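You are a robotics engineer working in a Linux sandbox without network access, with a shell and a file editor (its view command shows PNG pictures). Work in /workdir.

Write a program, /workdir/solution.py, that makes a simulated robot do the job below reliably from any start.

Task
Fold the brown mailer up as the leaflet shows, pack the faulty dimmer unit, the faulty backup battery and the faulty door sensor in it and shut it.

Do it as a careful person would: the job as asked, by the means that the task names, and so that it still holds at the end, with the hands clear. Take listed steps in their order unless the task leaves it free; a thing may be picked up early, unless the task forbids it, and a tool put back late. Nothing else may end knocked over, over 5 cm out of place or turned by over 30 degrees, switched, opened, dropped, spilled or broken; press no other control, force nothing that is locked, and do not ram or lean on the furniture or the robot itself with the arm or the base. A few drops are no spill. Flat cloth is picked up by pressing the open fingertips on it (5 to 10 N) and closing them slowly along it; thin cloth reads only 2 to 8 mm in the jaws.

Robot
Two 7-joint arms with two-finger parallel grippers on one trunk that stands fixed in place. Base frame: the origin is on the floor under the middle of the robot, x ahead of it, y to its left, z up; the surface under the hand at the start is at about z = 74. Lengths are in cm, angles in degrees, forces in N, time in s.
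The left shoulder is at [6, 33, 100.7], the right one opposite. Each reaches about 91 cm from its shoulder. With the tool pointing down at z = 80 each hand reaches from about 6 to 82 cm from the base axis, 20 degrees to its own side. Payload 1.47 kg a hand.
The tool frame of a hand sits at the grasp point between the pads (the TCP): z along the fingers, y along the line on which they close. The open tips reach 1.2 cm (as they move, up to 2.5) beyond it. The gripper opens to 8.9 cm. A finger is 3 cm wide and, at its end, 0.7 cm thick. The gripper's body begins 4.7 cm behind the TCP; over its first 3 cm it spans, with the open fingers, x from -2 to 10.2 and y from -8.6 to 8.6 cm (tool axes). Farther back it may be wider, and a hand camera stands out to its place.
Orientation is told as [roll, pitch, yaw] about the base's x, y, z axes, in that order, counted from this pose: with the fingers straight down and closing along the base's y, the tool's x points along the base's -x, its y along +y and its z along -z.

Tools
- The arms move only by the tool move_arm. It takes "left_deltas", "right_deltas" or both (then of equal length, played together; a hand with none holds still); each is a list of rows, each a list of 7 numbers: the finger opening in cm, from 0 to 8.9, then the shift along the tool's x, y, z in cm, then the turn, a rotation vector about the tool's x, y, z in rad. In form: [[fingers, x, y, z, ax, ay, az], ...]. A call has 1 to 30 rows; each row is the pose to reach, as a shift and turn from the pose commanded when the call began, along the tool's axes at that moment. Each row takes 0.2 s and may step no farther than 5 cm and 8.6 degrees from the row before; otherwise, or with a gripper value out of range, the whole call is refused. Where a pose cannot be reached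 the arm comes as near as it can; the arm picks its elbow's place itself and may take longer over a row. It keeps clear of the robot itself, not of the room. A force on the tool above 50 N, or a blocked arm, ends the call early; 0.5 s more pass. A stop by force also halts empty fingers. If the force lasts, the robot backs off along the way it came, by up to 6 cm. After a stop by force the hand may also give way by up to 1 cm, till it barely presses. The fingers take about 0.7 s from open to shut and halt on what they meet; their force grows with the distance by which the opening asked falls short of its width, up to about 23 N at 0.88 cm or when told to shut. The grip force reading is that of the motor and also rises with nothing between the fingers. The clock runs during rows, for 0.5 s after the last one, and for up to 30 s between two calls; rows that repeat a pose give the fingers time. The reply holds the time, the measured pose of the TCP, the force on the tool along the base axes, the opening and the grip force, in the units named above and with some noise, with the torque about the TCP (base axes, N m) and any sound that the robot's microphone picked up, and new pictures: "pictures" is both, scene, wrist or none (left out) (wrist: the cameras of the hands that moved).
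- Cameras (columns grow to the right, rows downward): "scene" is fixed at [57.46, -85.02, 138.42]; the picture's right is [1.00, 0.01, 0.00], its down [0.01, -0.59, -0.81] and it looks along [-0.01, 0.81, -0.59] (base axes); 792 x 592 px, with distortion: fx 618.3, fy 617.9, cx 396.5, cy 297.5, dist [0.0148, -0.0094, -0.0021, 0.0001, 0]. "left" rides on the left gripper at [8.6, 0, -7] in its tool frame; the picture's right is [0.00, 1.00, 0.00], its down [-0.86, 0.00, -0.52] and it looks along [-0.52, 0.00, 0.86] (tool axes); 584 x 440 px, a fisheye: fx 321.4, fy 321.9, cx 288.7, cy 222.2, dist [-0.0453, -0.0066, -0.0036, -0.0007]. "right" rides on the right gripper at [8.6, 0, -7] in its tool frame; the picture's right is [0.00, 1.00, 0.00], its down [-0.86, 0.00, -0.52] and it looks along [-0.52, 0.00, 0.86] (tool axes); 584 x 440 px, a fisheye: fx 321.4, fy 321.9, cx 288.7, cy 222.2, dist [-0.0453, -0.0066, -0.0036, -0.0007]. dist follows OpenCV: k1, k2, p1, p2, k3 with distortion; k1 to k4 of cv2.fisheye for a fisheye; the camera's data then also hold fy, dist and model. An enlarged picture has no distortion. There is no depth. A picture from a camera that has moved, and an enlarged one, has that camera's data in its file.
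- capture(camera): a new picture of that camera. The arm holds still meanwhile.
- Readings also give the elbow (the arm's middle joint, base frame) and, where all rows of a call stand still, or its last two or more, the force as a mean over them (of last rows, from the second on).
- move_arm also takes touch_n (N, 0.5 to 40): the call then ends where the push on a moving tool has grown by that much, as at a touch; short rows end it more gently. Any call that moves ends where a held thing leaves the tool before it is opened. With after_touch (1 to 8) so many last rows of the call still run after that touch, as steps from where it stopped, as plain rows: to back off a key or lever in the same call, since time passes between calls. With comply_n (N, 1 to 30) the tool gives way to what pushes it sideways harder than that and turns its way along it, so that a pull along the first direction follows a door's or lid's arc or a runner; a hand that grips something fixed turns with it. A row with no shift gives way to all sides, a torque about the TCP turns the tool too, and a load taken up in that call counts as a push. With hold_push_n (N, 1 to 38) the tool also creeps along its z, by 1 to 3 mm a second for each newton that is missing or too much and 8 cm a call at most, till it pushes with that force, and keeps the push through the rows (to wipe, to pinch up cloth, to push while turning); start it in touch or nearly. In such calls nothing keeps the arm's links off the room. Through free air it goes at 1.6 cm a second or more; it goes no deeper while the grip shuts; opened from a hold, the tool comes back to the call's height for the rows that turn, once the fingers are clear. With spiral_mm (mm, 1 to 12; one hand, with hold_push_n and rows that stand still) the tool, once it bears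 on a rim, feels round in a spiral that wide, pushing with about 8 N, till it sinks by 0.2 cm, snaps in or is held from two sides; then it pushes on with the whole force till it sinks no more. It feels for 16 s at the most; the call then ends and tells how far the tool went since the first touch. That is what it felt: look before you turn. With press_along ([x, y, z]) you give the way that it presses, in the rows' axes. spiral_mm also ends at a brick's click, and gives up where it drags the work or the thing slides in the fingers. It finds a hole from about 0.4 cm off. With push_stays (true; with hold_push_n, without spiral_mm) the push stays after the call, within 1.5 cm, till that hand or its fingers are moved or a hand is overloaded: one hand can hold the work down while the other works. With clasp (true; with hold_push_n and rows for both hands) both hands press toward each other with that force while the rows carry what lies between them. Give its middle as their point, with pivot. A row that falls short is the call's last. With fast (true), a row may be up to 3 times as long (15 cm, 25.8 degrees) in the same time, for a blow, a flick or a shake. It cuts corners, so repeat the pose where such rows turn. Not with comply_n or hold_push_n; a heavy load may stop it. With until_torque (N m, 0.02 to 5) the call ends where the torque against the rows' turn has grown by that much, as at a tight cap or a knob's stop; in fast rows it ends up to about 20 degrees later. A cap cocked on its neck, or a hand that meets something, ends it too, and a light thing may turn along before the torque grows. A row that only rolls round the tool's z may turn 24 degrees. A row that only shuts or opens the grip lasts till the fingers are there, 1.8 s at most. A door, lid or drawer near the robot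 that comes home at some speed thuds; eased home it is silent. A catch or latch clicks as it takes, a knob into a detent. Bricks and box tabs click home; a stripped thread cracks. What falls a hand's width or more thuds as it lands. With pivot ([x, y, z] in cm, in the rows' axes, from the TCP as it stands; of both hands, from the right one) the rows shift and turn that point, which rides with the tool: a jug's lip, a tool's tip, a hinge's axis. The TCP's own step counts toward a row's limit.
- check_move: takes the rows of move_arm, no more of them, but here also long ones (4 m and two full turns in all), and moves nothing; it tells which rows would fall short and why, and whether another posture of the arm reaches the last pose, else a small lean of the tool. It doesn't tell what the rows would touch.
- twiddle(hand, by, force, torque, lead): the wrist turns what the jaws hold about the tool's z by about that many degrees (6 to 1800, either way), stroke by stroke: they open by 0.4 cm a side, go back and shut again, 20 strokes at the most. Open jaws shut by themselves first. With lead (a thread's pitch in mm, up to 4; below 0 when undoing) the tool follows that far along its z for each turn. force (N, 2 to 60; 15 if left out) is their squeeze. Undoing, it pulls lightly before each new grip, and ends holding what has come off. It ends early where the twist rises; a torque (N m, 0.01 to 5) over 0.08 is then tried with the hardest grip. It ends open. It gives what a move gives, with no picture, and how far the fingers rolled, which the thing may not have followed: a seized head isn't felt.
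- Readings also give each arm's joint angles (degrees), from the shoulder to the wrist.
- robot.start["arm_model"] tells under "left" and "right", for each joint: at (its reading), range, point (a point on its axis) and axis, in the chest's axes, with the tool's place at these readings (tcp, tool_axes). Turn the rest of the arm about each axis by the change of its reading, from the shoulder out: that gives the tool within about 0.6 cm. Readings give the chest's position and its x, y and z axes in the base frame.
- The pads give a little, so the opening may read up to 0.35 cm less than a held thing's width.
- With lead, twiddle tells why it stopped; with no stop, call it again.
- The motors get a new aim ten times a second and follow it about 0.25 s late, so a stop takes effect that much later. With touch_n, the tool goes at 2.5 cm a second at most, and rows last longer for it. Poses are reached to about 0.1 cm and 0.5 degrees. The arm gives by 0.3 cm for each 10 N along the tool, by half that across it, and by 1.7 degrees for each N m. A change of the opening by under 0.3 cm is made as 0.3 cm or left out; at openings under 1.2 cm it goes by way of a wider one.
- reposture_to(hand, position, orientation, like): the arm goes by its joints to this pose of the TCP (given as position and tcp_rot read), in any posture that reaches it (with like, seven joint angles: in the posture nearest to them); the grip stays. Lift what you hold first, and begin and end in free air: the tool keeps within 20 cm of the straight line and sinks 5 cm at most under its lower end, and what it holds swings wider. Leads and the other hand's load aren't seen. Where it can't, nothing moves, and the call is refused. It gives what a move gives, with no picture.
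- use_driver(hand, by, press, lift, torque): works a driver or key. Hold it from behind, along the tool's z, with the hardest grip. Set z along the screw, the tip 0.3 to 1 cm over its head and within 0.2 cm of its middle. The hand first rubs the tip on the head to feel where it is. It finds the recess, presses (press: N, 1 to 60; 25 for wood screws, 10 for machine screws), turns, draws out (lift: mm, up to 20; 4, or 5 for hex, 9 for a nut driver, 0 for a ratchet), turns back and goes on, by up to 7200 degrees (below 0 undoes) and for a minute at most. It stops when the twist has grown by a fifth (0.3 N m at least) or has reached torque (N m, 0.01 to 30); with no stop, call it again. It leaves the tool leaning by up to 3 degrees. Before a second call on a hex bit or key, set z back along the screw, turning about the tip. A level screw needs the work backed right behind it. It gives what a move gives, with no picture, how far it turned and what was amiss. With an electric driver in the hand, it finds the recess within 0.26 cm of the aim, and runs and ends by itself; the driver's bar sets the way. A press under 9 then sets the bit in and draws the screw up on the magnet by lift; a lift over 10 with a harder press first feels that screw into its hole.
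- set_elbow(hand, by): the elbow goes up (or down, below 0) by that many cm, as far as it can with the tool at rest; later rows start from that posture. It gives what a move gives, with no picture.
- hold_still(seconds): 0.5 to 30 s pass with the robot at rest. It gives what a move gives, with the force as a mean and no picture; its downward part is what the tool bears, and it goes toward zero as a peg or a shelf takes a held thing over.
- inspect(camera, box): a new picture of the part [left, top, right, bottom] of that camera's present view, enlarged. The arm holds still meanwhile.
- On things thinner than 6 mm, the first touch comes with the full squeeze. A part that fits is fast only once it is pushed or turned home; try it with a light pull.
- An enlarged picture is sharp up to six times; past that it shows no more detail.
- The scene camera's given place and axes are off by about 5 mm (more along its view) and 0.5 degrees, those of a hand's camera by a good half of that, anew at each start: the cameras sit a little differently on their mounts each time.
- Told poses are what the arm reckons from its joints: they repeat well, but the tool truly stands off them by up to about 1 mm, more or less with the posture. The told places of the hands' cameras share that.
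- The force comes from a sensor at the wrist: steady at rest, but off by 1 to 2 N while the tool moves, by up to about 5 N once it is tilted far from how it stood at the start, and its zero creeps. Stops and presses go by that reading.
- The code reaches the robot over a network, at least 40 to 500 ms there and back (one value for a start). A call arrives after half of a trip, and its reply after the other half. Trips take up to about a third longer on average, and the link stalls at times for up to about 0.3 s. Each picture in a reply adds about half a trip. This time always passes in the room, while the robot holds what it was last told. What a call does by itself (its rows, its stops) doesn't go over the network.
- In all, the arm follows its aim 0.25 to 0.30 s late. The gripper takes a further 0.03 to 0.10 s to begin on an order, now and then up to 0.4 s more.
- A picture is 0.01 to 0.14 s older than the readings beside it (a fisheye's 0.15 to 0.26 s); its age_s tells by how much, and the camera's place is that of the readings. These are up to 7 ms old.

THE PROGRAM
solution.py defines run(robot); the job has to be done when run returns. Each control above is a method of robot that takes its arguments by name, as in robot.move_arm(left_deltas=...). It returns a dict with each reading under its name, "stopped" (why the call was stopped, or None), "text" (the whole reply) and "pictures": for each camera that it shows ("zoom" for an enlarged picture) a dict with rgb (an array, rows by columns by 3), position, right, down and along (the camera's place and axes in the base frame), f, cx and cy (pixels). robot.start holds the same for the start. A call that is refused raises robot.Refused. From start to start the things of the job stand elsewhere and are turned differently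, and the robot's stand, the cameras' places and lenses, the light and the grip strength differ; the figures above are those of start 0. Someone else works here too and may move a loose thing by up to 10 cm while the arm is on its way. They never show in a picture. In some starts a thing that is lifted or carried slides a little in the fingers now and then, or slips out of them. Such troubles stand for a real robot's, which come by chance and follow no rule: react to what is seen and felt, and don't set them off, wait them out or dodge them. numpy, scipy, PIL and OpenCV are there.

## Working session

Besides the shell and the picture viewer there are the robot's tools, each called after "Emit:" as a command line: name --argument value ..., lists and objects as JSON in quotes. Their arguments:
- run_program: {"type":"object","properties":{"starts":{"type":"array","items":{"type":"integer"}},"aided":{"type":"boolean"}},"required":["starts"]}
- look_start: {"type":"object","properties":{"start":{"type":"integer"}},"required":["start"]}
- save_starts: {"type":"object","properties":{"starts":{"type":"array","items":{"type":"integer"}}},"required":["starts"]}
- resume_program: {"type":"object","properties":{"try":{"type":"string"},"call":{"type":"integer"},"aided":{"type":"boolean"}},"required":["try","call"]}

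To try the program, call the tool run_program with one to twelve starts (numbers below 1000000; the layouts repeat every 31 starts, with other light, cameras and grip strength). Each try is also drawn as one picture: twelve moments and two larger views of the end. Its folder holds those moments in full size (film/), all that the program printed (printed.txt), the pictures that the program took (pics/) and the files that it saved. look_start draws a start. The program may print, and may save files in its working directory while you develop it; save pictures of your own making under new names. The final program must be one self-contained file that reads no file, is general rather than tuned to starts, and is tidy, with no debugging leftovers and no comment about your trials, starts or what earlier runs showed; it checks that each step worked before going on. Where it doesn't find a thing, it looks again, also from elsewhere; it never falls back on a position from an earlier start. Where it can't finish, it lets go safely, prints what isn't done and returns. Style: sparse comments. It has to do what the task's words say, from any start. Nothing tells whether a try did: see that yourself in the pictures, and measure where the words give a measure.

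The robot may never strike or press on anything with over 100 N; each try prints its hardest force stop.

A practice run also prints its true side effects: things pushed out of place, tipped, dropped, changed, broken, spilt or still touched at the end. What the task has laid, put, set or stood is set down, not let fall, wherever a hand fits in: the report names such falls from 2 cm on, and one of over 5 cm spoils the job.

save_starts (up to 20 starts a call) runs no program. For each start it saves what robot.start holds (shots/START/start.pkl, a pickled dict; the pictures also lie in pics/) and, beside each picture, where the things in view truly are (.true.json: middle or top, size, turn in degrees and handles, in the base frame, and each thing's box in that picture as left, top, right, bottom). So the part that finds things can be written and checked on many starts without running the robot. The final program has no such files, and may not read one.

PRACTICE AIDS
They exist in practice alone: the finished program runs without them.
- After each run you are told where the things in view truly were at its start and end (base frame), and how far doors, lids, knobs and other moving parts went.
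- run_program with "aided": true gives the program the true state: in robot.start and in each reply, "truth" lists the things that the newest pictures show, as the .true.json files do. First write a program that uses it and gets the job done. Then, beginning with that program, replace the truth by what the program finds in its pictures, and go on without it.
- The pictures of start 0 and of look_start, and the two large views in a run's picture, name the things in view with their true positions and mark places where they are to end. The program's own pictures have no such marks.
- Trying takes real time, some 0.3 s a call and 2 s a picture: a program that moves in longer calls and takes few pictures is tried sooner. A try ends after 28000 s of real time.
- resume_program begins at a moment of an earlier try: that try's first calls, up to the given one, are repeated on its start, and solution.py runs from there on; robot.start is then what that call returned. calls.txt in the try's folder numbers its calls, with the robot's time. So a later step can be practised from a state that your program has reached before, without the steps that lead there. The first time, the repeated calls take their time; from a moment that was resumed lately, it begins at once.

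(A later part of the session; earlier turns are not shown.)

```bash
cd /workdir; cat dev/s0.py; cat dev/cell.py
```

```text
def spot(state):
    return np.array([state['x'], state['y'], TABLE])


def hand_for(state):
    return 'left' if state['y'] > 0 else 'right'


def from_shoulder(h, point):
    return np.array([point[0] - 6, point[1] + 33 * SIDE[h], 0])


def in_reach(h, point):
    return np.linalg.norm(from_shoulder(h, point)) < REACH


def raised(h, pose, rise):
    """A pose above this one; near the end of the arm's reach it is drawn in as well."""
    away = from_shoulder(h, pose.p)
    return pose.moved(UP * rise - unit(away) * max(0, np.linalg.norm(away) - REACH + rise / 3))


def footprint(name, state, beyond=0.0, length=None):
    (long, wide, _), Q = SIZE[name], rot(UP, state['yaw'])[:2, :2]
    return np.array(oblong(0, 0, length or long, wide + 2 * beyond)) @ Q.T + spot(state)[:2]


def gap(a, b):
    """The distance between two convex outlines along the edge normal that parts them best."""
    normals = [unit(e[::-1] * [1, -1]) for corners in (a, b) for e in corners - np.roll(corners, 1, 0)]
    return max(max((a @ n).min() - (b @ n).max(), (b @ n).min() - (a @ n).max()) for n in normals)


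def room(A, name, outline, card=False):
    others = [footprint(k, state) for k, state in A.items.items() if k != name]
    others += [border[::4, :2] for _, border in MAILER.borders(A.box) if card]
    return min(gap(outline, other) for other in others)


def finger_room(A, name, state):
    return room(A, name, footprint(name, state, 1.6, 3.2))


def grasp(centre, along, width, lean, sideways=0.0):
    """Fingers across a thing whose underside has its middle at centre; the wrist leans along the thing and sideways."""
    R = orient(-UP - along * np.tan(np.radians(lean)) - np.cross(UP, along) * np.tan(np.radians(sideways)), along)
    return tip_pose(centre + UP * (0.3 + np.abs(R[2, :2]) @ [1.5, width / 2 + 0.7]), R, width)


def spin_for(state):
    return wrap(-SIDE[hand_for(state)] * state['yaw'] - 115, 180) + 115


def take(A, name, lean):
    """Grip an item across its width where it lies now. Gives the hand and its pose."""
    width = SIZE[name][1]

    def grip(item):
        along, away = downward(hand_for(item), spin_for(item))[:, 0], from_shoulder(hand_for(item), spot(item))
        c, s = -unit(away) @ along, -unit(away) @ np.cross(UP, along)
        stretch = max(0, np.linalg.norm(away) - REACH) / 0.43 / (8 * c * c + s * s)
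        pose = grasp(spot(item), along, width, np.clip(lean + 8 * c * stretch, -30, 30), np.clip(s * stretch, -14, 14))
        return pose.width(width + np.clip(2 * finger_room(A, name, item) - 0.4, 1.0, 3.0))
    for _ in range(8):
        item = A.items[name]
        h = hand_for(item)
        A.enter(h, grip(item).up(8))
        pose = grip(A.find(name, A.views(h)))
        if np.linalg.norm(pose.up(8).p - A.cmd[h].p) > 2 or np.abs(pose.R - A.cmd[h].R).max() > 0.3:
            continue
        A.go({h: pose.up(2.6)})
        if not A.go({h: pose}, cm=0.5, touch_n=8):
            A.go({h: [pose.width(0)] * 4})
            show(A, 'taken', h) #dev
            if abs(A.measured(h).w - width) < 0.35:
                return h, pose.width(0)
        release(A, h, pose.w, 8)
        A.find(name, A.views(h))
    raise Failed(f'the {name} could not be gripped')


def release(A, h, w, rise):
    free = A.cmd[h].width(w)
    A.go({h: [free] * 4 + [free.up(rise)]})


def swung(pose, turn, shift):
    """Waypoints that turn a pose about the upright while they shift it."""
    return [pose.turned(pose.p, UP, turn * t).moved(shift * t) for t in np.linspace(0, 1, int(abs(turn) / 45) + 2)[1:]]


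def is_aside(A, name, state):
    corners = footprint(name, state)
    return (np.abs(corners[:, 1]).min() > 36.5 and abs(state['y']) < 52 and 4 < state['x'] - A.edge[0] < 30
            and in_reach(hand_for(state), spot(state)) and finger_room(A, name, state) > 1.5)


def set_aside(A, name):
    h, grip = take(A, name, 0)
    item, s = A.items[name], SIDE[h]
    places = [dict(x=A.edge[0] + dx, y=-s * y, yaw=90) for y in (43, 50) for dx in range(9, 27, 2)]
    place = max(places, key=lambda p: is_aside(A, name, p) + min(4.5, room(A, name, footprint(name, p), True)))
    way = swung(grip.up(2.5), -s * (90 - spin_for(item)), spot(place) - spot(item))
    if not A.go({h: [grip.up(2.5)] + way + [way[-1].up(-1.5)]}, carrying=True):
        A.go({h: way[-1].up(-2.6)}, cm=0.4, touch_n=4, carrying=True)
    show(A, 'put', h) #dev
    release(A, h, SIZE[name][1] + 2.5, 9)
    A.find(name, A.views(h, 'scene'))


def clear_table(A):
    """Move the items that lie in the way of the folding, or out of reach, to the sides."""
    for _ in range(10):
        waiting = [name for name in ITEMS if not is_aside(A, name, A.items[name])]
        if not waiting:
            return
        name = max(waiting, key=lambda k: min(1.5, finger_room(A, k, A.items[k])) + abs(A.items[k]['y']) / 100)
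        A.aside(OTHER[hand_for(A.items[name])])
        set_aside(A, name)
    raise Failed('the items could not be cleared aside')


def plan_slide(F, goal):
    """Two inner corners of the outline in which fingers cage the blank, and the frames to lead it through."""
    turn, edge, best = wrap(goal.yaw - F.yaw), goal.o[0] - JUT, (-np.inf, None, None)
    if abs(turn) < 12 and 0.2 + 0.17 * abs(turn) < (F.o - goal.o) @ goal.V < 5 and abs(F.o[1] - goal.o[1]) < 2.3:
        return {h: (18 * SIDE[h], 6.9) for h in HANDS}, [Frame(goal.o[0] - 0.35, F.o[1], F.yaw + turn)]
    for (u, v), s, flip in itertools.product(((13.7, 7.35), (7.95, 24.3)), (1, -1), (1, -1)):
        corners = dict(zip(HANDS[::flip], ((u * s, v), (-13.7 * s, -7.35))))

        def station(yaw):
            G = Frame(0, 0, yaw)
            nearest = min(G.at(*corner, 0)[0] for corner in corners.values())
            return Frame(edge + max(JUT + 7.5 - 5 * G.V[0], 1.2 - nearest), goal.o[1] - 5 * G.V[1], yaw)

        def possible(G):
            at = {h: G.at(u - 4.45 * np.sign(u), v, 0) for h, (u, v) in corners.items()}
            return (all(in_reach(h, at[h]) and G.at(*corners[h], 0)[0] + 1.5 * abs(G.V[0]) > edge + 0.7 for h in HANDS)
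                    and at['left'][1] - at['right'][1] > 11 and (G is F or G.at(0, 5, 0)[0] < edge + 21))
        steps = np.linspace(0, np.clip(turn, -100, 100), int(min(abs(turn), 100) / 4) + 2)
        way = list(itertools.takewhile(possible, [F] + [station(F.yaw + a) for a in steps]))
        if len(way) > 1:
            best = max(best, (abs(way[-1].yaw - F.yaw) - v / 10, corners, way[1:]), key=lambda plan: plan[0])
    return best[1:]


def slide_blank(A, F, corners, way):
    """One finger of each open hand stands in a corner, with its pad and its side to the card; the other hovers."""
    stand = {}
    for h, (u, v) in corners.items():
        half = (way[-1].yaw - F.yaw) / 2
        spin = wrap(-SIDE[h] * (F.yaw + half + 90) - 170, 180) + 170 + SIDE[h] * half
        R = rot(F.V, 4.5 * np.sign(u)) @ downward(h, spin)
        stand[h] = tip_pose(F.at(u, v, -0.12), R, 8.9, 0, 4.45 * np.sign(u * R[:, 1] @ F.U))
        A.aside(h, R)
    A.go({h: raised(h, stand[h], 12) for h in HANDS})
    G = A.look()
    if np.linalg.norm(G.o - F.o) > 1.5 or abs(wrap(G.yaw - F.yaw)) > 5:
        return

    def at(H, clear=0.0):
        return {h: stand[h].moved(F.R @ [*np.sign(corners[h]), 0] * clear).turned(F.o, UP, H.yaw - F.yaw).moved(H.o - F.o) for h in HANDS}
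    A.go({h: pose.up(2.2) for h, pose in at(G, 0.4).items()})
    if not A.go({h: pose.up(0.4) for h, pose in at(G, 0.4).items()}, cm=0.4, touch_n=5):
        A.go({h: [at(G, 0.4)[h]] * 2 + [at(G)[h]] for h in HANDS})
        show(A, 'caged') #dev
        A.go({h: [at(H)[h] for H in way] for h in HANDS}, cm=1.2, deg=3)
        show(A, 'slid') #dev
        A.go(at(way[-1], 0.4))
        A.box.update(x=way[-1].o[0], y=way[-1].o[1], yaw=wrap(way[-1].yaw))
    A.go({h: [A.cmd[h].up(1.5), raised(h, A.cmd[h], 12)] for h in HANDS})


def draw_blank(A, F):
    """Drag a blank whose corners are out of reach, or over the edge, by a fingertip on one of its panels."""
    h, shift = hand_for(A.box), 8 * unit([A.edge[0] + 17, 0, TABLE] - F.at(0, 5, 0))
    panels = [F.at(u, v, CARD) for u, v in ((0, 15), (0, -4), (12, 0), (-12, 0))]
    pose = tip_pose(max(panels, key=lambda p: p @ shift), downward(h, 180))
    A.enter(h, pose.up(8))
    A.press(h, pose, 12)
    A.go({h: [A.cmd[h].moved(shift), A.cmd[h].moved(shift + UP * 10)]}, cm=0.6)


def place_blank(A):
    """Slide the blank square to the table's edge, with its front wall jutting over."""
    goal = Frame(A.edge[0] + JUT - 2 * A.edge[1], -2, -90 - np.degrees(A.edge[1]))
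    for _ in range(10):
        clear_table(A)
        for h in HANDS:
            A.aside(h)
        F = A.look()
        for name in ITEMS:
            A.find(name, A.seen, insist=False)
        if all(is_aside(A, name, A.items[name]) for name in ITEMS):
            if abs(wrap(goal.yaw - F.yaw)) < 1.5 and abs((F.o - goal.o) @ goal.V) < 0.35 and abs(F.o[1] - goal.o[1]) < 3:
                return F
            corners, way = plan_slide(F, goal)
            note('slide', corners, way and [(G.o[:2].round(1), round(G.yaw)) for G in (way[0], way[-1])]) #dev
            slide_blank(A, F, corners, way) if way else draw_blank(A, F)
    raise Failed('the blank could not be laid at the edge')


class Cell(Arms):
    """The arms, and what the cameras have shown of the mailer, the items and the table's edge."""

    def __init__(self, robot):
        super().__init__(robot)
        self.mounts, self.box, self.loose, self.items, self.seen = {}, {}, {}, {}, []
        self.edge, self.holder, self.rest, self.level = None, None, None, CARD

    @property
    def frame(self):
        return Frame(self.box['x'], self.box['y'], self.box['yaw'])

    def views(self, *cameras):
        self.wait(0.5)
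        return [View(c, self.robot.capture(camera=c)['pictures'][c], self.mounts) for c in cameras or CAMERAS]

    def tour(self, stops):
        views = []
        for x, y, spin in stops:
            self.go({h: Pose([x, -y * SIDE[h], TABLE + 27], downward(h, spin), 8.9) for h in HANDS})
            views += self.views(*HANDS)
        return views + self.views('scene')

    def survey(self):
        """Find the flat blank, and with it as a target the errors of the cameras' mounts; then the edge and the items."""
        stops = [(58, 26, 90), (62, 22, 180), (56, 20, 270)]
        views = [View(c, self.robot.start['pictures'][c], self.mounts) for c in CAMERAS]
        spread = {(c, k): (0.8, 0.5)[k // 3] if c == 'scene' else 0.35 for c in CAMERAS for k in range(6)}
        for h in HANDS:
            self.posture(h, Pose(self.station(h) + UP * 2, downward(h, 90), 8.9))
        for _ in range(3):
            views += self.tour(stops)
            _, rough = scan(MAILER, views[-5:], dict(x=60, y=0, yaw=0), grid(60, 0, 22, 30, 2), np.arange(0, 360, 6), 1.5)
            state, share, _ = fit(MAILER, views, rough, dict(spread, x=2, y=2, yaw=5), (3.0, 2.0, 1.3, 0.8, 0.5, 0.4))
            note('survey', share, *[f'{c}:' + ','.join(f'{state[c, k]:.2f}' for k in range(6)) for c in CAMERAS]) #dev
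            if share > 0.55:
                self.mounts.update({k: state.pop(k) for k in spread})
                self.box, self.edge = state, table_edge(views)
                note('edge', self.edge); versus(self, 'survey', state, share) #dev
                if self.edge is not None:
                    for name in ITEMS:
                        self.find(name, views)
                    return
            views, stops = [], stops[::-1]
        raise Failed('the flat mailer was not found')

    def find(self, name, views, insist=True):
        """Bring an item's place up to date; if these views do not show it, look from elsewhere."""
        places = grid(self.edge[0] + 25, 0, 25, 62, 0.3)
        for stop in ((55, 30, 90), (64, 26, 20), (58, 36, 200), (62, 20, 130), (58, 22, 270), None):
            seen = [(item, view) for view in views for item in [find_item(name, view, places)] if item]
            if seen:
                best = max(seen, key=lambda pair: pair[0]['share'] - np.linalg.norm(pair[1].place - spot(pair[0])) / 200)[0]
                agree = [view for item, view in seen if np.linalg.norm(spot(item) - spot(best)) < 1.5]
                self.items[name] = fit(ITEMS[name], agree, best, dict(x=1, y=1, yaw=10), (0.6, 0.4, 0.4))[0]
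                versus(self, name, self.items[name], best['share'], len(agree)) #dev
            if seen or not insist:
                return self.items[name]
            if stop:
                for h in HANDS:
                    self.aside(h, downward(h, stop[2]))
                views = self.tour([(stop[0], stop[1] + 8 * bool(self.loose), stop[2])])
        raise Failed(f'the {name} was not found')

    def hold(self, h):
        self.holder, self.rest = h, self.cmd[h]

    def expect(self, doubt, angles):
        self.box.update(angles)
        self.loose.update(dict.fromkeys(angles, doubt))

    def look(self):
        """Bring the mailer's place and its loose creases up to date."""
        spread = dict(self.loose, x=1, y=1, yaw=3)
        for shift in ((7, 0, 3), (-12, 0, 0), None):
            views = self.seen = self.views()
            keep(self) #dev
            state, share, _ = fit(MAILER, views, self.box, spread)
            if share < 0.45:
                yaws = self.box['yaw'] + np.arange(-45, 46, 5)
                other = fit(MAILER, views, scan(MAILER, views, self.box, grid(state['x'], state['y'], 13.5, 13.5, 1.5), yaws, 1.2)[1], spread)
                state, share = other[:2] if other[1] > share + 0.08 else (state, share)
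            versus(self, 'look', state, share) #dev
            if share > 0.25:
                self.box = state
                return self.frame
            idle = [h for h in HANDS if self.idle(h)]
            if shift and idle:
                self.go({h: self.cmd[h].moved(shift) for h in idle})
        raise Blocked('the mailer is lost from sight')

    def shows(self, angles):
        """Whether the last look saw card where there would be some only with the creases at these other angles."""
        card = area = 0
        for view in self.seen:
            known = cv2.dilate(view.cover(MAILER, self.box)[0], np.ones((7, 7)))
            extra = view.cover(MAILER, {**self.box, **angles})[0] > known
            card, area = card + view.maps[0][extra].sum(), area + extra.sum()
        note('   shows', *[f'{short(k)}={v}' for k, v in angles.items()], card / max(area, 150), area) #dev
        return card > 0.4 * max(area, 150)
```

```bash
cd /workdir; cat dev/f2.py; cat dev/main.py; cat dev/dbg.py
```

```text
LAYING = {'battery': (0, 10, 0, 0.3), 'sensor': (0, 10, 0, 0.3), 'dimmer': (52, 17, 7, 0.6)}


def in_hand(A, h, name, grip):
    """How far the item lies from where it was gripped, in the hand's axes, by the last look."""
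    picture, now = dict(A.seen[CAMERAS.index(h)].lens), A.measured(h)
    Q = grip.R @ now.R.T
    picture.update({k: Q @ picture[k] for k in ('right', 'down', 'along')}, position=grip.p + Q @ (picture['position'] - now.p))
    state, share, _ = fit(ITEMS[name], [View(h, picture, A.mounts)], A.items[name], dict(x=0.5, y=0.5, z=0.3, yaw=3), (1.3, 0.8, 0.5, 0.4))
    note('   in hand', (spot(state) - spot(A.items[name])).round(2)[:2], state['z'], wrap(state['yaw'] - A.items[name]['yaw']), share) #dev
    return grip.R.T @ (spot(state) - spot(A.items[name])) * (share > 0.4)


def packing_poses(A, h, name, slid=(0, 0, 0)):
    """The hand's poses on the pile, over the rim and beside the box. The dimmer is so long that it has to lie aslant."""
    F, s, width = A.frame, SIDE[h], SIZE[name][1]
    aslant, lean, tilt, v = LAYING[name]
    along = -F.V * cs(aslant)[0] - F.U * s * cs(aslant)[1]
    front, centre = np.cross(UP, along) * s, F.at(0, v, A.level)
    put = grasp(centre, along, width, lean).turned(centre + front * width / 2, np.cross(UP, front), tilt).width(0)
    put = put.moved(-put.R @ slid)
    over = put.up(8.4 - A.level).moved(-F.V * 1.2)
    return put, over, over.moved(F.U * s * 19)


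def lower_in(A, h, name, grip):
    """Set the held item down on the pile, by feel. Gives the height of its underside, or None if it has slipped."""
    for _ in range(3):
        A.look()
        put, over, beside = packing_poses(A, h, name, in_hand(A, h, name, grip))
        if A.go({h: [beside, over, put.up(7.9 - A.level).moved(-A.frame.V * 0.3)]}, carrying=True):
            return None
        for newtons in (4, 7):
            stop = A.go({h: [put.up(1), put.up(max(CARD - A.level, -1.8) - 0.4)]}, cm=0.5, touch_n=newtons, carrying=True)
            high = A.measured(h).p[2] - put.p[2]
            show(A, f'set {high:.2f}', h) #dev
            if 'left the tool' in stop:
                return None
            if high < 1:
                break
        if high < 2.2:
            return A.level + high
        if A.go({h: [over, beside, beside.up(-5.5)]}, carrying=True):
            return None
    raise Failed(f'the {name} does not go into the box')


def pack(A, name):
    (_, width, thick), (aslant, lean, _, _) = SIZE[name], LAYING[name]
    h, grip = take(A, name, lean)
    beside = packing_poses(A, h, name)[2]
    way = swung(grip.up(2.5), -SIDE[h] * (aslant - spin_for(A.items[name])), (beside.p + A.frame.U * SIDE[h] * 10 - grip.p) * [1, 1, 0])
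    level = None if A.go({h: [grip.up(2.5)] + way + [beside.up(-5.5)]}, carrying=True) else lower_in(A, h, name, grip)
    _, over, beside = (pose.width(width + 0.8).up(1) for pose in packing_poses(A, h, name))
    release(A, h, over.w, np.clip(over.p[2] - A.cmd[h].p[2], 0, 8 if level is None else 4))
    if np.linalg.norm((A.cmd[h].p - over.p)[:2]) > 20:
        A.enter(h, beside)
    A.go({h: over})
    view, places = A.views(h)[0], grid(A.box['x'], A.box['y'], 5, 8, 0.3)
    inside = any([find_item(name, view, places, z) for z in {A.level, CARD}])
    note('   inside', [find_item(name, view, places, z) for z in (A.level,)], level); note('   T', name, TRUTH.get(name)) #dev
    A.go({h: beside.up(1)})
    A.aside(h)
    A.look()
    if level is None and not inside:
        A.find(name, A.seen)
        return False
    A.level += thick
    return True


def tuck(A, h):
    """Crease the tuck flap."""
    insist(A, hold_side, OTHER[h])
    bring(A)
    F, s, first = A.frame, SIDE[h], A.box.get('tuck', 0)
    hinge = F.at(0, 5.41, 17.92)
    grip = tip_pose(hinge + F.U * s * 4.7 + UP * 3.6, orient(-F.U * s * cs(20)[0] - UP * cs(20)[1], -UP))
    at = lambda deg, w=0: grip.turned(hinge, F.U, deg).width(w)
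    A.enter(h, at(first, 5).back(8))
    A.go({h: [at(first, 5)] + [at(first)] * 4}, cm=3)
    show(A, 'tuck held', h) #dev
    if not grips(A, h, CARD):
        return False
    A.go({h: [at(k) for k in np.linspace(first, 112, 15)[1:]]})
    A.go({h: [at(k) for k in range(104, 55, -8)] + [at(56, 4)] * 3 + [at(56, 4).back(9)]})
    A.aside(h)
    A.expect(8, {'tuck': 55})
    A.look()
    if A.shows({'tuck': 0}):
        A.box['tuck'] = 10
    return A.box['tuck'] > 42


def wing(A, h):
    """Roll a wing of the lid far inward between the open fingers, so that it springs back to square."""
    insist(A, hold_side, OTHER[h])
    F, s = A.frame, SIDE[h]

    def roll(angle):
        c, k = cs(angle)
        w = max(4.5 * k + 0.3 + 0.6 * (angle < 115), 3.0 * (angle < 90))
        R = orient(-F.U * s, UP)
        corner = F.at((7.71 + 4.5 * c + 0.15 * k) * s, 5.41 - 4.5 * k + 0.15 * c + 1.2 * max(c, 0), 11.6)
        return tip_pose(corner + F.V * w / 2, R, w)
    start = roll(0).moved(F.V * 2)
    A.enter(h, start.back(8))
    A.go({h: [start] + [roll(a) for a in range(0, 91, 15)]}, cm=3)
    A.go({h: [roll(a) for a in range(100, 161, 10)] + [roll(162)] * 2})
    A.wait(4)
    A.go({h: [roll(a) for a in range(150, 79, -14)] + [roll(80).back(9)]})
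    A.aside(h)
    A.expect(5, {f'{h} wing': 94})
    A.look()
    return not any([A.shows({f'{h} wing': angle}) for angle in (0, 45)])


def shut(A, h):
    """Curl the tuck flap under with one finger while the other brings the lid down, then press the lid home."""
    if A.middle == 0:
        insist(A, hold_side, h)
        bring(A, -14 * SIDE[h])
        A.middle = -14 * SIDE[h]
        let_go(A, h, 3.2)
        A.aside(OTHER[h])
    F, s = A.look(), SIDE[h]
    flat = lambda v, z: F.V * v + UP * z

    def jaws(lid, bend, lean, slack=0.0):
        """One fingertip on the lid and the other on the tuck flap."""
        (c, k), (C, K) = cs(lid), cs(lid + bend)
        corner, down = F.at(0, 5.41, 7.45) + flat(-k, c) * 10.47, flat(cs(lean)[1], -cs(lean)[0])
        across = flat(cs(lean)[0], cs(lean)[1])
        on_tuck = corner + flat(-K, C) * min(4.8, corner[2] - TABLE - 8.1) + flat(C, K) * 0.15
        outer = flat(c, k)
        w = max((0.15 + (corner - on_tuck) @ outer) / (across @ outer), (corner - on_tuck) @ across + 0.15) + slack
        return tip_pose(on_tuck + across * w / 2, orient(down, F.U * s), w)

    def press(lid, r, w, lean):
        c, k = cs(lid)
        R = orient(flat(cs(lean)[1], -cs(lean)[0]), F.U * s)
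        return tip_pose(F.at(0, 5.41, 7.45) + flat(-k, c) * r + flat(c, k) * 0.15 - flat(*cs(lean)) * w / 2, R, w)
    start = jaws(0, 45, -12, 1.5)
    A.enter(h, start.up(4).moved(F.U * s * 3))
    A.go({h: [start.up(3), start] + [jaws(0, b, -12, 1.0) for b in range(55, 106, 10)] + [jaws(2, 113, -12, 0.3)]}, cm=3)
    A.go({h: [jaws(a, 115, a / 2 - 12) for a in range(6, 49, 6)]})
    A.go({h: [jaws(a, 115, a / 2 - 12) for a in (52, 56, 60, 64, 66)]})
    A.robot.capture(camera=OTHER[h]); note('   T 66', *[TRUTH.get(k) for k in ('lid', 'tuck', 'left wing', 'right wing')]) #dev
    A.go({h: [press(66 + 1.2 * k, 6.0, min(8.9, 5.0 + 0.4 * k), 21 - 2.1 * k) for k in range(1, 11)]})
    A.go({h: [press(a, 6, 8.9, 0) for a in range(80, 97, 2)]})
    A.wait(8)
    show(A, 'down', h); truth(A, 'down', OTHER[h]) #dev
    A.go({h: [A.cmd[h].up(k) for k in (0.3, 0.6, 1, 2, 6)]})
    A.aside(h)
    A.expect(4, {'lid': 90, 'tuck': 90})
    A.look()
    if any([A.shows({'lid': lid, 'tuck': bend}) for lid, bend in ((0, 55), (30, 55), (55, 55), (72, 90))]) or A.box['lid'] < 83:
        raise Failed('the lid does not stay shut')
    return True


STEPS = [(raise_back,), (overfold_back,), (raise_front,), (ears, 'right'), (ears, 'left'), (nudge_back, 'left'),
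         (side_wall, 'left'), (side_wall, 'right'), (pack, 'battery'), (pack, 'sensor'), (pack, 'dimmer'),
         (tuck, 'right'), (wing, 'right'), (wing, 'left'), (shut, 'right')]


def retire(A):
    for h in HANDS:
        try:
            A.settle(h)
            withdraw(A, h)
        except (Failed, A.robot.Refused) as trouble:
            print(f'The {h} hand could not be taken clear: {trouble}')


def run(robot):
    robot = Spy(robot) #dev
    A, left = Cell(robot), list(STEPS)
    robot.cell = A #dev
    try:
        A.survey()
        while left:
            insist(A, *left[0])
            note('DONE', left[0][0].__name__, *left[0][1:], robot.n, A.last['time_s']) #dev
            del left[0]
    except (Failed, robot.Refused) as trouble:
        note('FAILED', trouble); truth(A, 'failed', full=True) #dev
        retire(A)
        print(f'Stopped: {trouble}. Not done:', ', '.join(describe(*step) for step in left))

import os, json, pickle, time
JOINTS = bool(os.environ.get("J"))
LOG = open('log.txt', 'w')
FULL = open('full.txt', 'w')
STATES = {}
TRUTH, COUNT, KEPT = {}, {}, []


def to_rpy(R):
    return Rot.from_matrix(R @ DOWN).as_euler('xyz', degrees=True)


def note(*a):
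    print(*[f'{x:.2f}' if isinstance(x, float) else x for x in a], file=LOG); LOG.flush()


def show(A, tag='', hands=HANDS):
    r = A.last
    s = f"{tag} t={r['time_s']:.0f}"
    for h in ([hands] if isinstance(hands, str) else hands):
        m = A.measured(h)
        e = m.p - A.cmd[h].p
        ea = np.degrees(Rot.from_matrix(m.R @ A.cmd[h].R.T).magnitude())
        s += f" | {h[0].upper()}" + (f" e{np.linalg.norm(e):.1f} {ea:.0f}d" if np.linalg.norm(e) > 0.25 or ea > 1.2 else '')
        s += (' F' + ','.join(f'{a:.0f}' for a in r[h + '_force']) if np.abs(r[h + '_force']).max() > 2.5 else '') + f" w{r[h+'_width']:.2f}"
        if JOINTS:
            s += ' q' + ','.join(f'{a:.0f}' for a in r[h + '_joint angles'])
    if r['stopped']:
        s += ' STOP ' + (str(r['stopped'])[10:20] if 'as much as was asked' in r['stopped'] else str(r['stopped'])[:150])
    note(f'[{getattr(A.robot, "n", 0)}]', s)


PART = {'front wall': 'front', 'back wall': 'back', 'lid': 'lid', 'tuck flap': 'tuck'}
for _h in HANDS:
    PART.update({f'{_h} {a}': f'{_h} {b}' for a, b in (('front ear', 'front ear'), ('back ear', 'back ear'), ('lid wing', 'wing'), ('outer wall', 'outer'), ('wall top', 'top'), ('inner wall', 'inner'))})
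short = lambda k: ''.join(w[0] for w in k.split()).capitalize() if ' ' in k else k


def absorb(r):
    for t in r.get('truth') or []:
        n = t['name']
        if n == 'brown mailer':
            TRUTH.update(x=t['centre'][0], y=t['centre'][1], yaw=t['yaw'], tilt=t['tilt'], zz=t['centre'][2])
        elif 'now' in t and n[13:] in PART:
            TRUTH[PART[n[13:]]] = t['now']
        elif 'centre' in t:
            for name in ('battery', 'sensor', 'dimmer'):
                if name in n:
                    TRUTH[name] = dict(x=t['centre'][0], y=t['centre'][1], z=t['centre'][2], yaw=t['yaw'], tilt=t.get('tilt'))


def keep(A):
    KEPT.append(dict(count=dict(COUNT), guess=dict(A.box), loose=dict(A.loose), mounts=dict(A.mounts), truth=dict(TRUTH), call=A.robot.n, cmd={h: (A.cmd[h].p, A.cmd[h].R, A.cmd[h].w) for h in HANDS}))
    pickle.dump(KEPT, open('kept.pkl', 'wb'))


def versus(A, tag, state, *more):
    T = TRUTH.get(tag, {}) if tag in SIZE else TRUTH
    s = f"   {tag}[{A.robot.n}] {state['x']:.1f},{state['y']:.1f},{wrap(state['yaw']):.0f}"
    if 'x' in T:
        s += f" err {state['x'] - T['x']:.1f},{state['y'] - T['y']:.1f},{wrap(state['yaw'] - T['yaw']):.1f}" + (f" tilt{T['tilt']}" if T.get('tilt') else '')
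    if tag not in SIZE:
        for k in PART.values():
            if k in A.loose and abs(state.get(k, 0) - T.get(k, state.get(k, 0) + 9 * (not TRUTH))) > 2.5 or k in ('back', 'lid') and state.get(k, 0) > 10 or k not in A.loose and abs(state.get(k, 0) - T.get(k, state.get(k, 0))) > 4:
                s += f" {short(k)}={state.get(k, 0):.0f}" + (f"/{T[k]:.0f}" if k in T else '')
    note(s, *more)


SEEN = {}


def truth(A, tag='', cam='scene', full=False):
    if not A.robot.start.get('truth'):
        return
    A.robot.capture(camera=cam)
    now = {k: TRUTH[k] for k in PART.values() if k in TRUTH}
    ch = {k: v for k, v in now.items() if (abs(v) > 1.4 if full else abs(v - SEEN.get(k, 0)) > 1.9)}
    SEEN.update(ch)
    note('   T', tag, f"{TRUTH['x']},{TRUTH['y']},{TRUTH['yaw']:.0f}" + (f" tilt {TRUTH['tilt']}" if TRUTH['tilt'] else ''), ' '.join(f'{short(k)}={v:.0f}' for k, v in ch.items()))


def zoom_at(A, X, r=12):
    p = A.robot.start['pictures'].get('scene') or A.robot.capture(camera='scene')['pictures'].get('scene')
    d = np.array(X) - p['position']
    z = d @ p['along']
    u, v = p['cx'] + p['f'] * (d @ p['right']) / z, p['cy'] + p['f'] * (d @ p['down']) / z
    k = p['f'] * r / z
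    return A.robot.inspect(camera='scene', box=[int(max(0, u - k * 1.33)), int(max(0, v - k)), int(min(792, u + k * 1.33)), int(min(592, v + k))])


class Spy:
    def __init__(self, robot):
        self.robot, self.start, self.Refused, self.n = robot, robot.start, robot.Refused, 0
        self.cell = None
        absorb(robot.start)

    def __getattr__(self, k):
        def call(**kw):
            try:
                r = getattr(self.robot, k)(**kw)
            except self.Refused as e:
                note('     # REFUSED', self.n, k, str(e)[:200])
                raise
            self.n += 1
            absorb(r)
            if k not in ('capture', 'inspect'):
                f = lambda v, d=0: ','.join(f'{a:.{d}f}' for a in v)
                who = ''.join(h[0] for h in HANDS if h + '_deltas' in kw or kw.get('hand') == h)
                print(self.n, f"{r['time_s']:.0f}s", k[:4], who, *[f"| {f(r[h + '_position'], 1)} r{f(r[h + '_tcp_rot'])} F{f(r[h + '_force'])} w{r[h + '_width']:.2f} q{f(r[h + '_joint angles'])}" for h in HANDS], file=FULL, flush=True)
            A = self.cell
            if A is not None:
                STATES[self.n - 1] = pickle.dumps(dict(box=A.box, loose=A.loose, mounts=A.mounts, items=A.items, edge=A.edge, clicks=A.clicks, holder=A.holder, level=A.level, middle=A.middle, cmd={h: (A.cmd[h].p, A.cmd[h].R, A.cmd[h].w) for h in HANDS}))
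                pickle.dump(STATES, open('states.pkl', 'wb'))
            for c in r.get('pictures') or {}:
                COUNT[c] = COUNT.get(c, 0) + 1
            if k not in ('capture', 'inspect'):
                for l in r['text'].split('\n'):
                    if l and not l.startswith(('left_', 'right_', 'time_s', 'chest', 'left joints', 'right joints', 'picture')) and 'as much as was asked' not in l:
                        note('     #', self.n, k, l[:130])
            return r
        return call


RESCUE = True


def rescue(A, state):
    if RESCUE and 'x' in TRUTH:
        if np.hypot(state['x'] - TRUTH['x'], state['y'] - TRUTH['y']) > 0.5 or abs(wrap(state['yaw'] - TRUTH['yaw'])) > 2.5:
            note('   BAD POSE')
            state = dict(state, x=TRUTH['x'], y=TRUTH['y'], yaw=TRUTH['yaw'])
    return state
```

```bash
cd /workdir; cat dev/see.py; cat dev/build.sh dev/r.sh dev/lgs.sh dev/t.sh
```

```text
def mirrored(half):
    return half + [(-u, v) for u, v in half[::-1]]


def oblong(u, v, length, width):
    return [(u + a * length / 2, v + b * width / 2) for a, b in ((1, -1), (1, 1), (-1, 1), (-1, -1))]


class Thing:
    """Flat coloured parts, hinged on one another. A state is a dict of x, y, z, yaw and crease angles."""

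    def __init__(self, step):
        self.step, self.parts = step, {}

    def add(self, name, outline, colour='card', heights=(0, CARD), parent=None, hinge=(0, 0), axis=(1, 0)):
        corners, rim, out = np.array(outline, float), [], []
        for a, b in zip(corners, np.roll(corners, -1, 0)):
            n = max(1, round(np.linalg.norm(b - a) / self.step))
            rim += [a + (b - a) * (k + 0.5) / n for k in range(n)]
            out += [unit([b[1] - a[1], a[0] - b[0], 0])] * n
        level = lambda points: np.c_[points, np.full(len(points), np.mean(heights))]
        self.parts[name] = dict(parent=parent, hinge=np.array([*hinge, CARD / 2]), axis=[*axis, 0], corners=level(corners), rim=level(rim),
                                out=np.array(out), half=np.ptp(heights) / 2, colour=COLOURS.index(colour))
        self.colour = np.concatenate([[p['colour']] * len(p['rim']) for p in self.parts.values()])
        self.part = np.concatenate([[k] * len(p['rim']) for k, p in self.parts.items()])
        return self

    def placed(self, state):
        at = {None: (rot(UP, state['yaw']), np.array([state['x'], state['y'], TABLE + state.get('z', 0)]))}
        for name, p in self.parts.items():
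            (R, t), Q = at[p['parent']], rot(p['axis'], state.get(name, 0))
            at[name] = R @ Q, R @ (p['hinge'] - Q @ p['hinge']) + t
        return at

    def rims(self, state):
        """Points along all edges, their outward directions, and the way from each to the part's upper face."""
        at = self.placed(state)
        rows = [(p['rim'] @ at[k][0].T + at[k][1], p['out'] @ at[k][0].T, np.tile(at[k][0][:, 2] * p['half'], (len(p['rim']), 1)))
                for k, p in self.parts.items()]
        return [np.vstack(column) for column in zip(*rows)]

    def borders(self, state):
        at, t = self.placed(state), np.linspace(0, 1, 4, endpoint=False)[:, None]
        for k, p in self.parts.items():
            corners = p['corners'] @ at[k][0].T + at[k][1]
            yield p['colour'], (corners[:, None] * (1 - t) + np.roll(corners, -1, 0)[:, None] * t).reshape(-1, 3)


COLOURS = ('card', 'red', 'orange', 'blue', 'green', 'black')
MAILER = Thing(0.7)
MAILER.add('base', mirrored([(8.83, -5.41), (8.83, 5.41)]))
MAILER.add('front', mirrored([(8.5, -12.65), (8.5, -5.41)]), parent='base', hinge=(0, -5.41), axis=(-1, 0))
MAILER.add('back', mirrored([(8.5, 5.41), (8.5, 12.71)]), parent='base', hinge=(0, 5.41))
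MAILER.add('lid', mirrored([(7.71, 12.71), (7.71, 23.18)]), parent='back', hinge=(0, 12.71))
MAILER.add('tuck', mirrored([(7.26, 23.18), (7.26, 27.8), (7.0, 28.8), (6.25, 29.55), (5.3, 29.85)]), parent='lid', hinge=(0, 23.18))
for hand, sign in SIDE.items():
    for part, parent, outline in (
            ('front ear', 'front', [(8.5, -12.45), (11.0, -12.3), (13.43, -10.9), (13.43, -5.95), (13.05, -5.6), (8.5, -5.6)]),
            ('back ear', 'back', [(8.5, 5.6), (13.05, 5.6), (13.43, 5.95), (13.43, 10.9), (11.0, 12.3), (8.5, 12.45)]),
            ('wing', 'lid', [(7.71, 13.0), (8.7, 13.1), (9.8, 13.45), (10.8, 14.05), (11.9, 14.9), (13.0, 16.0), (14.05, 17.35),
                             (14.05, 20.2), (7.71, 22.45)]),
            ('outer', 'base', [(8.83, -5.47), (16.12, -5.47), (16.12, 5.47), (8.83, 5.47)]),
            ('top', hand + ' outer', [(16.12, -5.07), (16.81, -5.07), (16.81, 5.07), (16.12, 5.07)]),
            ('inner', hand + ' top', [(16.81, -5.05), (24.0, -4.77), (24.0, 4.77), (16.81, 5.05)])):
        MAILER.add(f'{hand} {part}', [(u * sign, v) for u, v in outline[::sign]], parent=parent, hinge=(outline[0][0] * sign, 0), axis=(0, -sign))

SIZE = {'battery': (7.0, 4.6, 1.7), 'sensor': (6.2, 4.2, 1.6), 'dimmer': (10.0, 4.0, 1.8)}
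ITEMS = {
    'battery': Thing(0.7).add('body', oblong(0, 0, 6.9, 4.5), 'green', (0.3, 1.4)).add('label', oblong(0, 0.75, 3.5, 1.2), 'red', (1.7, 1.7)),
    'sensor': Thing(0.7).add('body', oblong(0, 0, 6.1, 4.1), 'black', (0.2, 1.4)).add('label', oblong(1.25, 0, 3.0, 1.5), 'red', (1.6, 1.6)),
    'dimmer': Thing(0.5).add('in', oblong(-4.1, 0, 1.2, 2.9), 'orange', (1.8, 1.8)).add('out', oblong(4.1, 0, 1.2, 2.9), 'blue', (1.8, 1.8))
                        .add('label', oblong(0, 0.85, 4.0, 1.25), 'red', (1.8, 1.8))}


def sample(image, at):
    flat = np.nan_to_num(at, nan=-9).astype(np.float32).reshape(-1, 2)
    padded = np.resize(flat, (len(flat) // 1024 + 1, 1024, 2))
    values = cv2.remap(image, padded, None, cv2.INTER_LINEAR, borderValue=np.nan)
    return values.ravel()[:len(flat)].reshape(at.shape[:-1])


class View:
    """One picture, as a map for each colour; mounts holds the known errors of the cameras' places."""

    def __init__(self, name, picture, mounts):
        self.name, self.lens, self.mounts = name, picture, mounts
        self.place = np.array(picture['position'], float)
        self.axes = np.array([picture[k] for k in ('right', 'down', 'along')], float)
        rgb = cv2.GaussianBlur(np.asarray(picture['rgb'], np.float32), (0, 0), 0.6)
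        some = rgb[::3, ::3].reshape(-1, 3)
        grey = some[(np.ptp(some, axis=1) < 0.2 * some.max(1)) & (some.min(1) > 40)]
        white = np.median(grey[grey.sum(1) >= np.median(grey.sum(1))], 0) if len(grey) else 150
        r, g, b = np.moveaxis(rgb / white, 2, 0)
        self.light = (r + g + b) / 3
        ramp = lambda value, low, high: np.clip((value - low) / (high - low), 0, 1).astype(np.float32)
        total, hue = r + g + b + 0.15, (r - g) / np.maximum(r - b, 0.02)
        warm = (r - b) / total
        self.maps = [ramp(warm, 0.02, 0.105) * ramp(hue, 0.1, 0.25) * ramp(hue, 0.9, 0.7) * ramp(warm, 0.4, 0.33),
                     ramp((r - g) / total, 0.05, 0.25) * ramp(hue, 0.75, 0.9),
                     ramp(warm, 0.08, 0.3) * ramp(hue, 0.85, 0.72),
                     ramp(-warm, 0.03, 0.2),
                     ramp((g - (r + b) / 2) / total, 0.02, 0.14),
                     ramp(np.maximum(r, g), 0.65, 0.35)]

    def pixels(self, points, trial=None):
        error = np.array([(trial or {}).get((self.name, k), self.mounts.get((self.name, k), 0)) for k in range(6)])
        local = (points - self.place) @ self.axes.T - error[:3]
        x, y, z = np.moveaxis(local + np.cross(local, np.radians(error[3:])), -1, 0)
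        k = self.lens.get('dist')
        if self.lens.get('model') == 'fisheye':
            r = np.hypot(x, y) + 1e-9
            t = np.arctan2(r, z)
            scale = np.where(t < 1.0, t * np.polyval([*k[::-1], 1], t * t) / r, np.nan)
            a, b = x * scale, y * scale
        else:
            z = np.where(z > 0.7 * np.hypot(x, y), z, np.nan)
            a, b = x / z, y / z
            if k is not None:
                r = a * a + b * b
                scale = 1 + r * (k[0] + r * (k[1] + r * k[4]))
                a, b = a * scale + 2 * k[2] * a * b + k[3] * (r + 2 * a * a), b * scale + k[2] * (r + 2 * b * b) + 2 * k[3] * a * b
        return np.stack([self.lens['cx'] + self.lens['f'] * a, self.lens['cy'] + self.lens.get('fy', self.lens['f']) * b], -1)

    def cover(self, thing, state):
        covered = np.zeros((len(COLOURS), *self.light.shape), np.float32)
        for colour, border in thing.borders(state):
            border = self.pixels(border, state)
            border = border[np.isfinite(border[:, 0])]
            if len(border) > 2:
                cv2.fillPoly(covered[colour], [np.round(border * 16).astype(np.int32)], 1.0, shift=4)
        return covered

    def outline(self, thing, state):
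        """The edge points that should border on another colour here: index, face, pixel, outward direction, cm a pixel."""
        points, out, half = thing.rims(state)
        along = np.cross(half + 1e-6 * UP, out)
        middle = self.pixels(points, state)
        tangent = self.pixels(points + 0.05 * along / np.linalg.norm(along, axis=1)[:, None], state) - middle
        length = np.linalg.norm(tangent, axis=1)
        normal = tangent[:, ::-1] * [1, -1] / length[:, None]
        gain = lambda shift: ((self.pixels(points + shift, state) - middle) * normal).sum(1)
        normal *= np.sign(gain(0.05 * out))[:, None]
        face = np.sign(gain(half))
        pixel = self.pixels(points + half * np.nan_to_num(face)[:, None], state)
        scale = np.linalg.norm(points - self.place, axis=1) / self.lens['f']
        covered, free = self.cover(thing, state), length * scale > 0.012
        for colour in set(thing.colour):
            mine = thing.colour == colour
            for step in (2.5, 4.5):
                free[mine] &= sample(covered[colour], (pixel + normal * step)[mine]) < 0.1
        index = np.flatnonzero(free)
        return index, face[index], pixel[index], normal[index], scale[index]

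    def edges(self, thing, state, window):
        """Where the outline really is, within a window in cm; also how many of its points lie in the picture."""
        index, face, pixel, normal, scale = self.outline(thing, state)
        if not len(index):
            return (index, face, pixel, normal, scale), 0
        reach = int(min(60, window / scale.min())) + 1
        steps = np.arange(-reach - 3, reach + 4)
        profile = np.zeros((len(index), len(steps)))
        for colour in set(thing.colour):
            mine = thing.colour[index] == colour
            profile[mine] = sample(self.maps[colour], pixel[mine, None] + normal[mine, None] * steps[:, None])
        spans = np.lib.stride_tricks.sliding_window_view(profile, 7, axis=1)
        inside, outside = spans[..., :2].mean(2), spans[..., 5:].mean(2)
        away = np.abs(steps[3:-3]) * scale[:, None] / window
        merit = np.nan_to_num(spans[..., :3].mean(2) - spans[..., 4:].mean(2)) - 0.25 * away - (away > 1)
        rows, best = np.arange(len(index)), merit.argmax(1)
        inside, outside = inside[rows, best], outside[rows, best]
        good = (inside - outside > 0.5) & (merit[rows, best] > 0.15)
        offset = steps[3:-3][best] - 2.5 + (spans[rows, best, 1:6].sum(1) - 5 * outside) / np.maximum(inside - outside, 0.5)
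        return tuple(a[good] for a in (index, face, pixel + normal * offset[:, None], normal, scale)), len(index)


def fit(thing, views, guess, spread, windows=(2.0, 1.3, 0.8, 0.5, 0.4)):
    """Adjust the entries named in spread till the outlines match. Gives the state, the share that matches and each entry's doubt."""
    state, keys = dict(guess), list(spread)
    prior = np.array([1 / spread[k] ** 2 for k in keys])

    def misfit(trial):
        points, _, half = thing.rims(trial)
        return np.concatenate([((v.pixels(points[i] + half[i] * face[:, None], trial) - pixel) * normal).sum(1) * scale
                               for v, ((i, face, pixel, normal, scale), _) in zip(views, found)])
    for window in windows:
        found = [v.edges(thing, state, window) for v in views]
        r = misfit(state)
        J = np.nan_to_num(np.column_stack([(misfit({**state, k: state.get(k, 0) + 0.02}) - r) / 0.02 for k in keys]))
        r, step = np.nan_to_num(r, nan=9), np.zeros(len(keys))
        moved = np.array([state.get(k, 0) - guess.get(k, 0) for k in keys])
        for softness in (0.6, 0.4, 0.25, 0.25):
            weight = 16 / (1 + ((r + J @ step) / (softness * window + 0.05)) ** 2) ** 2
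            H = J.T * weight @ J + np.diag(prior)
            step = -np.linalg.solve(H, J.T @ (weight * r) + prior * moved)
        state.update({k: state.get(k, 0) + d for k, d in zip(keys, step)})
    share = (np.abs(r + J @ step) < 0.25).sum() / max(20, sum(n for _, n in found))
    return state, share, dict(zip(keys, np.sqrt(np.diag(np.linalg.inv(H)))))


def scan(thing, views, state, places, yaws, margin):
    """The place and yaw, out of these, at which the colours change best across the thing's outline."""
    points, out, _ = thing.rims(dict(state, x=0, y=0, yaw=0))
    places = np.c_[places, np.zeros(len(places))]
    chosen = [v.outline(thing, state)[0] for v in views] if len(yaws) < 40 else []
    index = np.unique(np.concatenate(chosen)) if chosen else np.flatnonzero(exposed(thing, state))
    index = index[::max(1, len(index) // 90)]
    best = (-1, state)
    for yaw in yaws:
        pair = np.stack([points[index] - out[index] * margin, points[index] + out[index] * margin]) @ rot(UP, yaw).T
        score = np.zeros(len(places))
        for view in views:
            pixels = view.pixels(pair[:, None] + places[None, :, None])
            for colour in set(thing.colour):
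                inner, outer = sample(view.maps[colour], pixels[:, :, thing.colour[index] == colour])
                score += np.nansum(inner - outer, axis=1) / len(index)
        k = score.argmax()
        if score[k] > best[0]:
            best = score[k], dict(state, x=places[k, 0], y=places[k, 1], yaw=yaw)
    return best


def exposed(thing, state):
    above = View('above', dict(position=[state['x'], state['y'], TABLE + 200], right=[0, -1, 0], down=[-1, 0, 0], along=-UP,
                               f=1000, cx=200, cy=200, rgb=np.zeros((400, 400, 3))), {})
    return np.isin(np.arange(len(thing.colour)), above.outline(thing, state)[0])


def grid(x, y, dx, dy, step):
    return np.mgrid[x - dx:x + dx + 1e-6:step, y - dy:y + dy + 1e-6:step].reshape(2, -1).T


def find_item(name, view, places, z=0.0):
    """The item's state in this view, found by its red label among these places, or None."""
    thing, best = ITEMS[name], (0.5, None)
    red = sample(view.maps[1], view.pixels(np.c_[places, np.full(len(places), TABLE + z + SIZE[name][2])]))
    spots = places[np.nan_to_num(red) > 0.5]
    for _ in range(8):
        if len(spots) < 6:
            break
        spot = spots[np.linalg.norm(spots - spots[0], axis=1) < 4].mean(0)
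        spots = spots[np.linalg.norm(spots - spot, axis=1) > 3]
        score, state = scan(thing, [view], dict(x=spot[0], y=spot[1], z=z, yaw=0), grid(*spot, 2.1, 2.1, 0.7), np.arange(0, 360, 9), 0.6)
        if score > 0.25:
            state, share, _ = fit(thing, [view], state, dict(x=1, y=1, yaw=10), (1.0, 0.7, 0.5, 0.4))
            if share > best[0]:
                best = share, dict(state, share=share)
    return best[1]


def table_edge(views):
    """The near edge as x = a + b * y, from where the light top gives way to the darker floor."""
    xs, ys, found = np.arange(30, 60, 0.1), np.arange(-50, 51, 1.5), []
    for view in views:
        pixels = view.pixels(np.stack(np.broadcast_arrays(xs, ys[:, None], TABLE), -1))
        light, card = sample(view.light, pixels), sample(view.maps[0], pixels)
        for y, row, brown in zip(ys, light, card):
            spans = np.lib.stride_tricks.sliding_window_view(np.where(brown < 0.5, row, np.nan), 41)
            floor, top = np.median(spans[:, :15], axis=1), np.median(spans[:, 21:], axis=1)
            rise = np.nan_to_num((spans[:, 21:24].mean(1) - spans[:, 17:20].mean(1)) * (floor > 0.25) * (floor < 0.88 * top) * (top > 0.7))
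            if rise.max() > 0.08:
                found.append((y, xs[20 + rise.argmax()]))
    if len(found) < 12:
        return None
    y, x = np.array(found).T
    lines = [(a, b) for a in np.arange(30, 60, 0.2) for b in np.arange(-0.1, 0.101, 0.005)]
    a, b = max(lines, key=lambda k: (np.abs(k[0] + k[1] * y - x) < 0.35).sum())
    near = np.abs(a + b * y - x) < 0.5
    return np.polyfit(y[near], x[near], 1)[::-1] if near.sum() >= 12 and np.ptp(y[near]) > 30 else None
#!/bin/bash
cd /workdir/dev; cat "$@" > ../solution.py
#!/bin/bash
# dev/r.sh RUN CALL <<statements : build a solution.py that goes on from that call (A, F are set)
cd /workdir; python3 - "$1" "$2" "$(cat)" <<'P'
import sys,pickle,os,glob,textwrap,base64
d=glob.glob(f'runs/{sys.argv[1]}*')[0]; n=int(sys.argv[2])
if os.path.exists(d+'/states.pkl') and n in pickle.load(open(d+'/states.pkl','rb')):
    st=pickle.load(open(d+'/states.pkl','rb'))[n]
else:
    k=[k for k in pickle.load(open(d+'/kept.pkl','rb')) if k['call']<=n][-1]; T=k['truth']
    st=pickle.dumps(dict(box=dict(k['guess'],x=T['x'],y=T['y'],yaw=T['yaw']),loose=k['loose'],mounts=k['mounts'],cmd=k['cmd'],items={i:T[i] for i in ('battery','sensor','dimmer') if i in T},edge=[40,0],clicks=0))
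open('dev/x1.py','w').write(f'''

def run(robot):
    import base64
    robot = Spy(robot); robot.n = {n}
    A = Cell(robot)
    st = pickle.loads(base64.b64decode({base64.b64encode(st)!r}))
    A.cmd = {{h: Pose(*p) for h, p in st.pop('cmd').items()}}
    A.__dict__.update(st); robot.cell = A; A.rest = A.cmd.get(A.holder)
    F = Frame(A.box['x'], A.box['y'], A.box['yaw'])
    try:
'''+textwrap.indent(sys.argv[3],' '*8)+'''
    except Failed as trouble:
        print('Not done:', trouble)
        note('FAILED', trouble); truth(A, 'failed', full=True)
''')
P
dev/b.sh x1.py
#!/bin/bash
# logs of the last N runs
for d in $(ls -d /workdir/runs/*/ | sort | tail -${1:-1}); do echo "== $(basename $d)"; grep -Ev "${2:-^$}" $d/log.txt | cut -c1-200; tail -4 $d/printed.txt | cut -c1-250; done
#!/bin/bash
# run a perception script (stdin) with the dev files loaded
mkdir -p /tmp/see; cd /tmp/see; (cd /workdir/dev; cat lib.py see.py ${FILES} tools.py; cat) > g.py; python3 g.py "$@"
```

```bash
cd /workdir; ls -d runs/050*; for s in 0 1; do d=runs/050_start$s; echo == $d; awk '/DONE nudge_back/{p=1} p' $d/log.txt | cut -c1-190 | head -40; done
```

```text
runs/050_start0
runs/050_start1
runs/050_start12
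runs/050_start13
runs/050_start14
runs/050_start20
runs/050_start3
runs/050_start38
== runs/050_start0
DONE nudge_back left 260 449.00
RETRY side_wall left it did not hold
   look[279] 53.7,-0.3,-89 err -0.1,-0.2,0.9 back=87/89 Lfe=92/89 Lo=0/90 Lt=0/73 Li=0/58 0.67
RETRY side_wall left it did not hold
   look[298] 53.7,-0.3,-89 err -0.1,-0.1,0.0 back=87/89 Lfe=92/88 Lo=0/52 Lt=0/55 Li=0/58 0.65
RETRY side_wall left it did not hold
   look[317] 53.7,-0.3,-89 err -0.1,-0.1,0.9 back=88/90 Lo=0/51 Lt=0/40 Li=0/60 0.65
FAILED side wall left: it did not hold
   T failed 53.8,-0.2,-90 front=89 back=90 Lfe=91 Lbe=88 Lo=51 Lt=40 Li=60 Rfe=91 Rbe=88
== runs/050_start1
DONE nudge_back left 250 455.30
RETRY side_wall left it did not hold
   look[269] 53.8,-0.1,-90 err 0.0,-0.1,0.1 back=89/89 Lfe=92/89 Lo=0/90 Lt=0/69 Li=0/63 0.62
RETRY side_wall left it did not hold
   look[288] 53.8,-0.0,-90 err 0.0,-0.0,0.0 back=91/91 Lfe=92/89 Lo=0/51 Lt=0/37 Li=0/65 0.62
RETRY side_wall left it did not hold
   look[308] 54.1,-0.7,-91 err 0.1,0.1,0.3 back=90/91 Lo=0/90 Lt=0/69 Li=0/108 0.64
FAILED side wall left: it did not hold
   T failed 54.0,-0.8,-91 front=89 back=91 Lfe=90 Lbe=90 Lo=90 Lt=69 Li=108 Rfe=93 Rbe=89
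```

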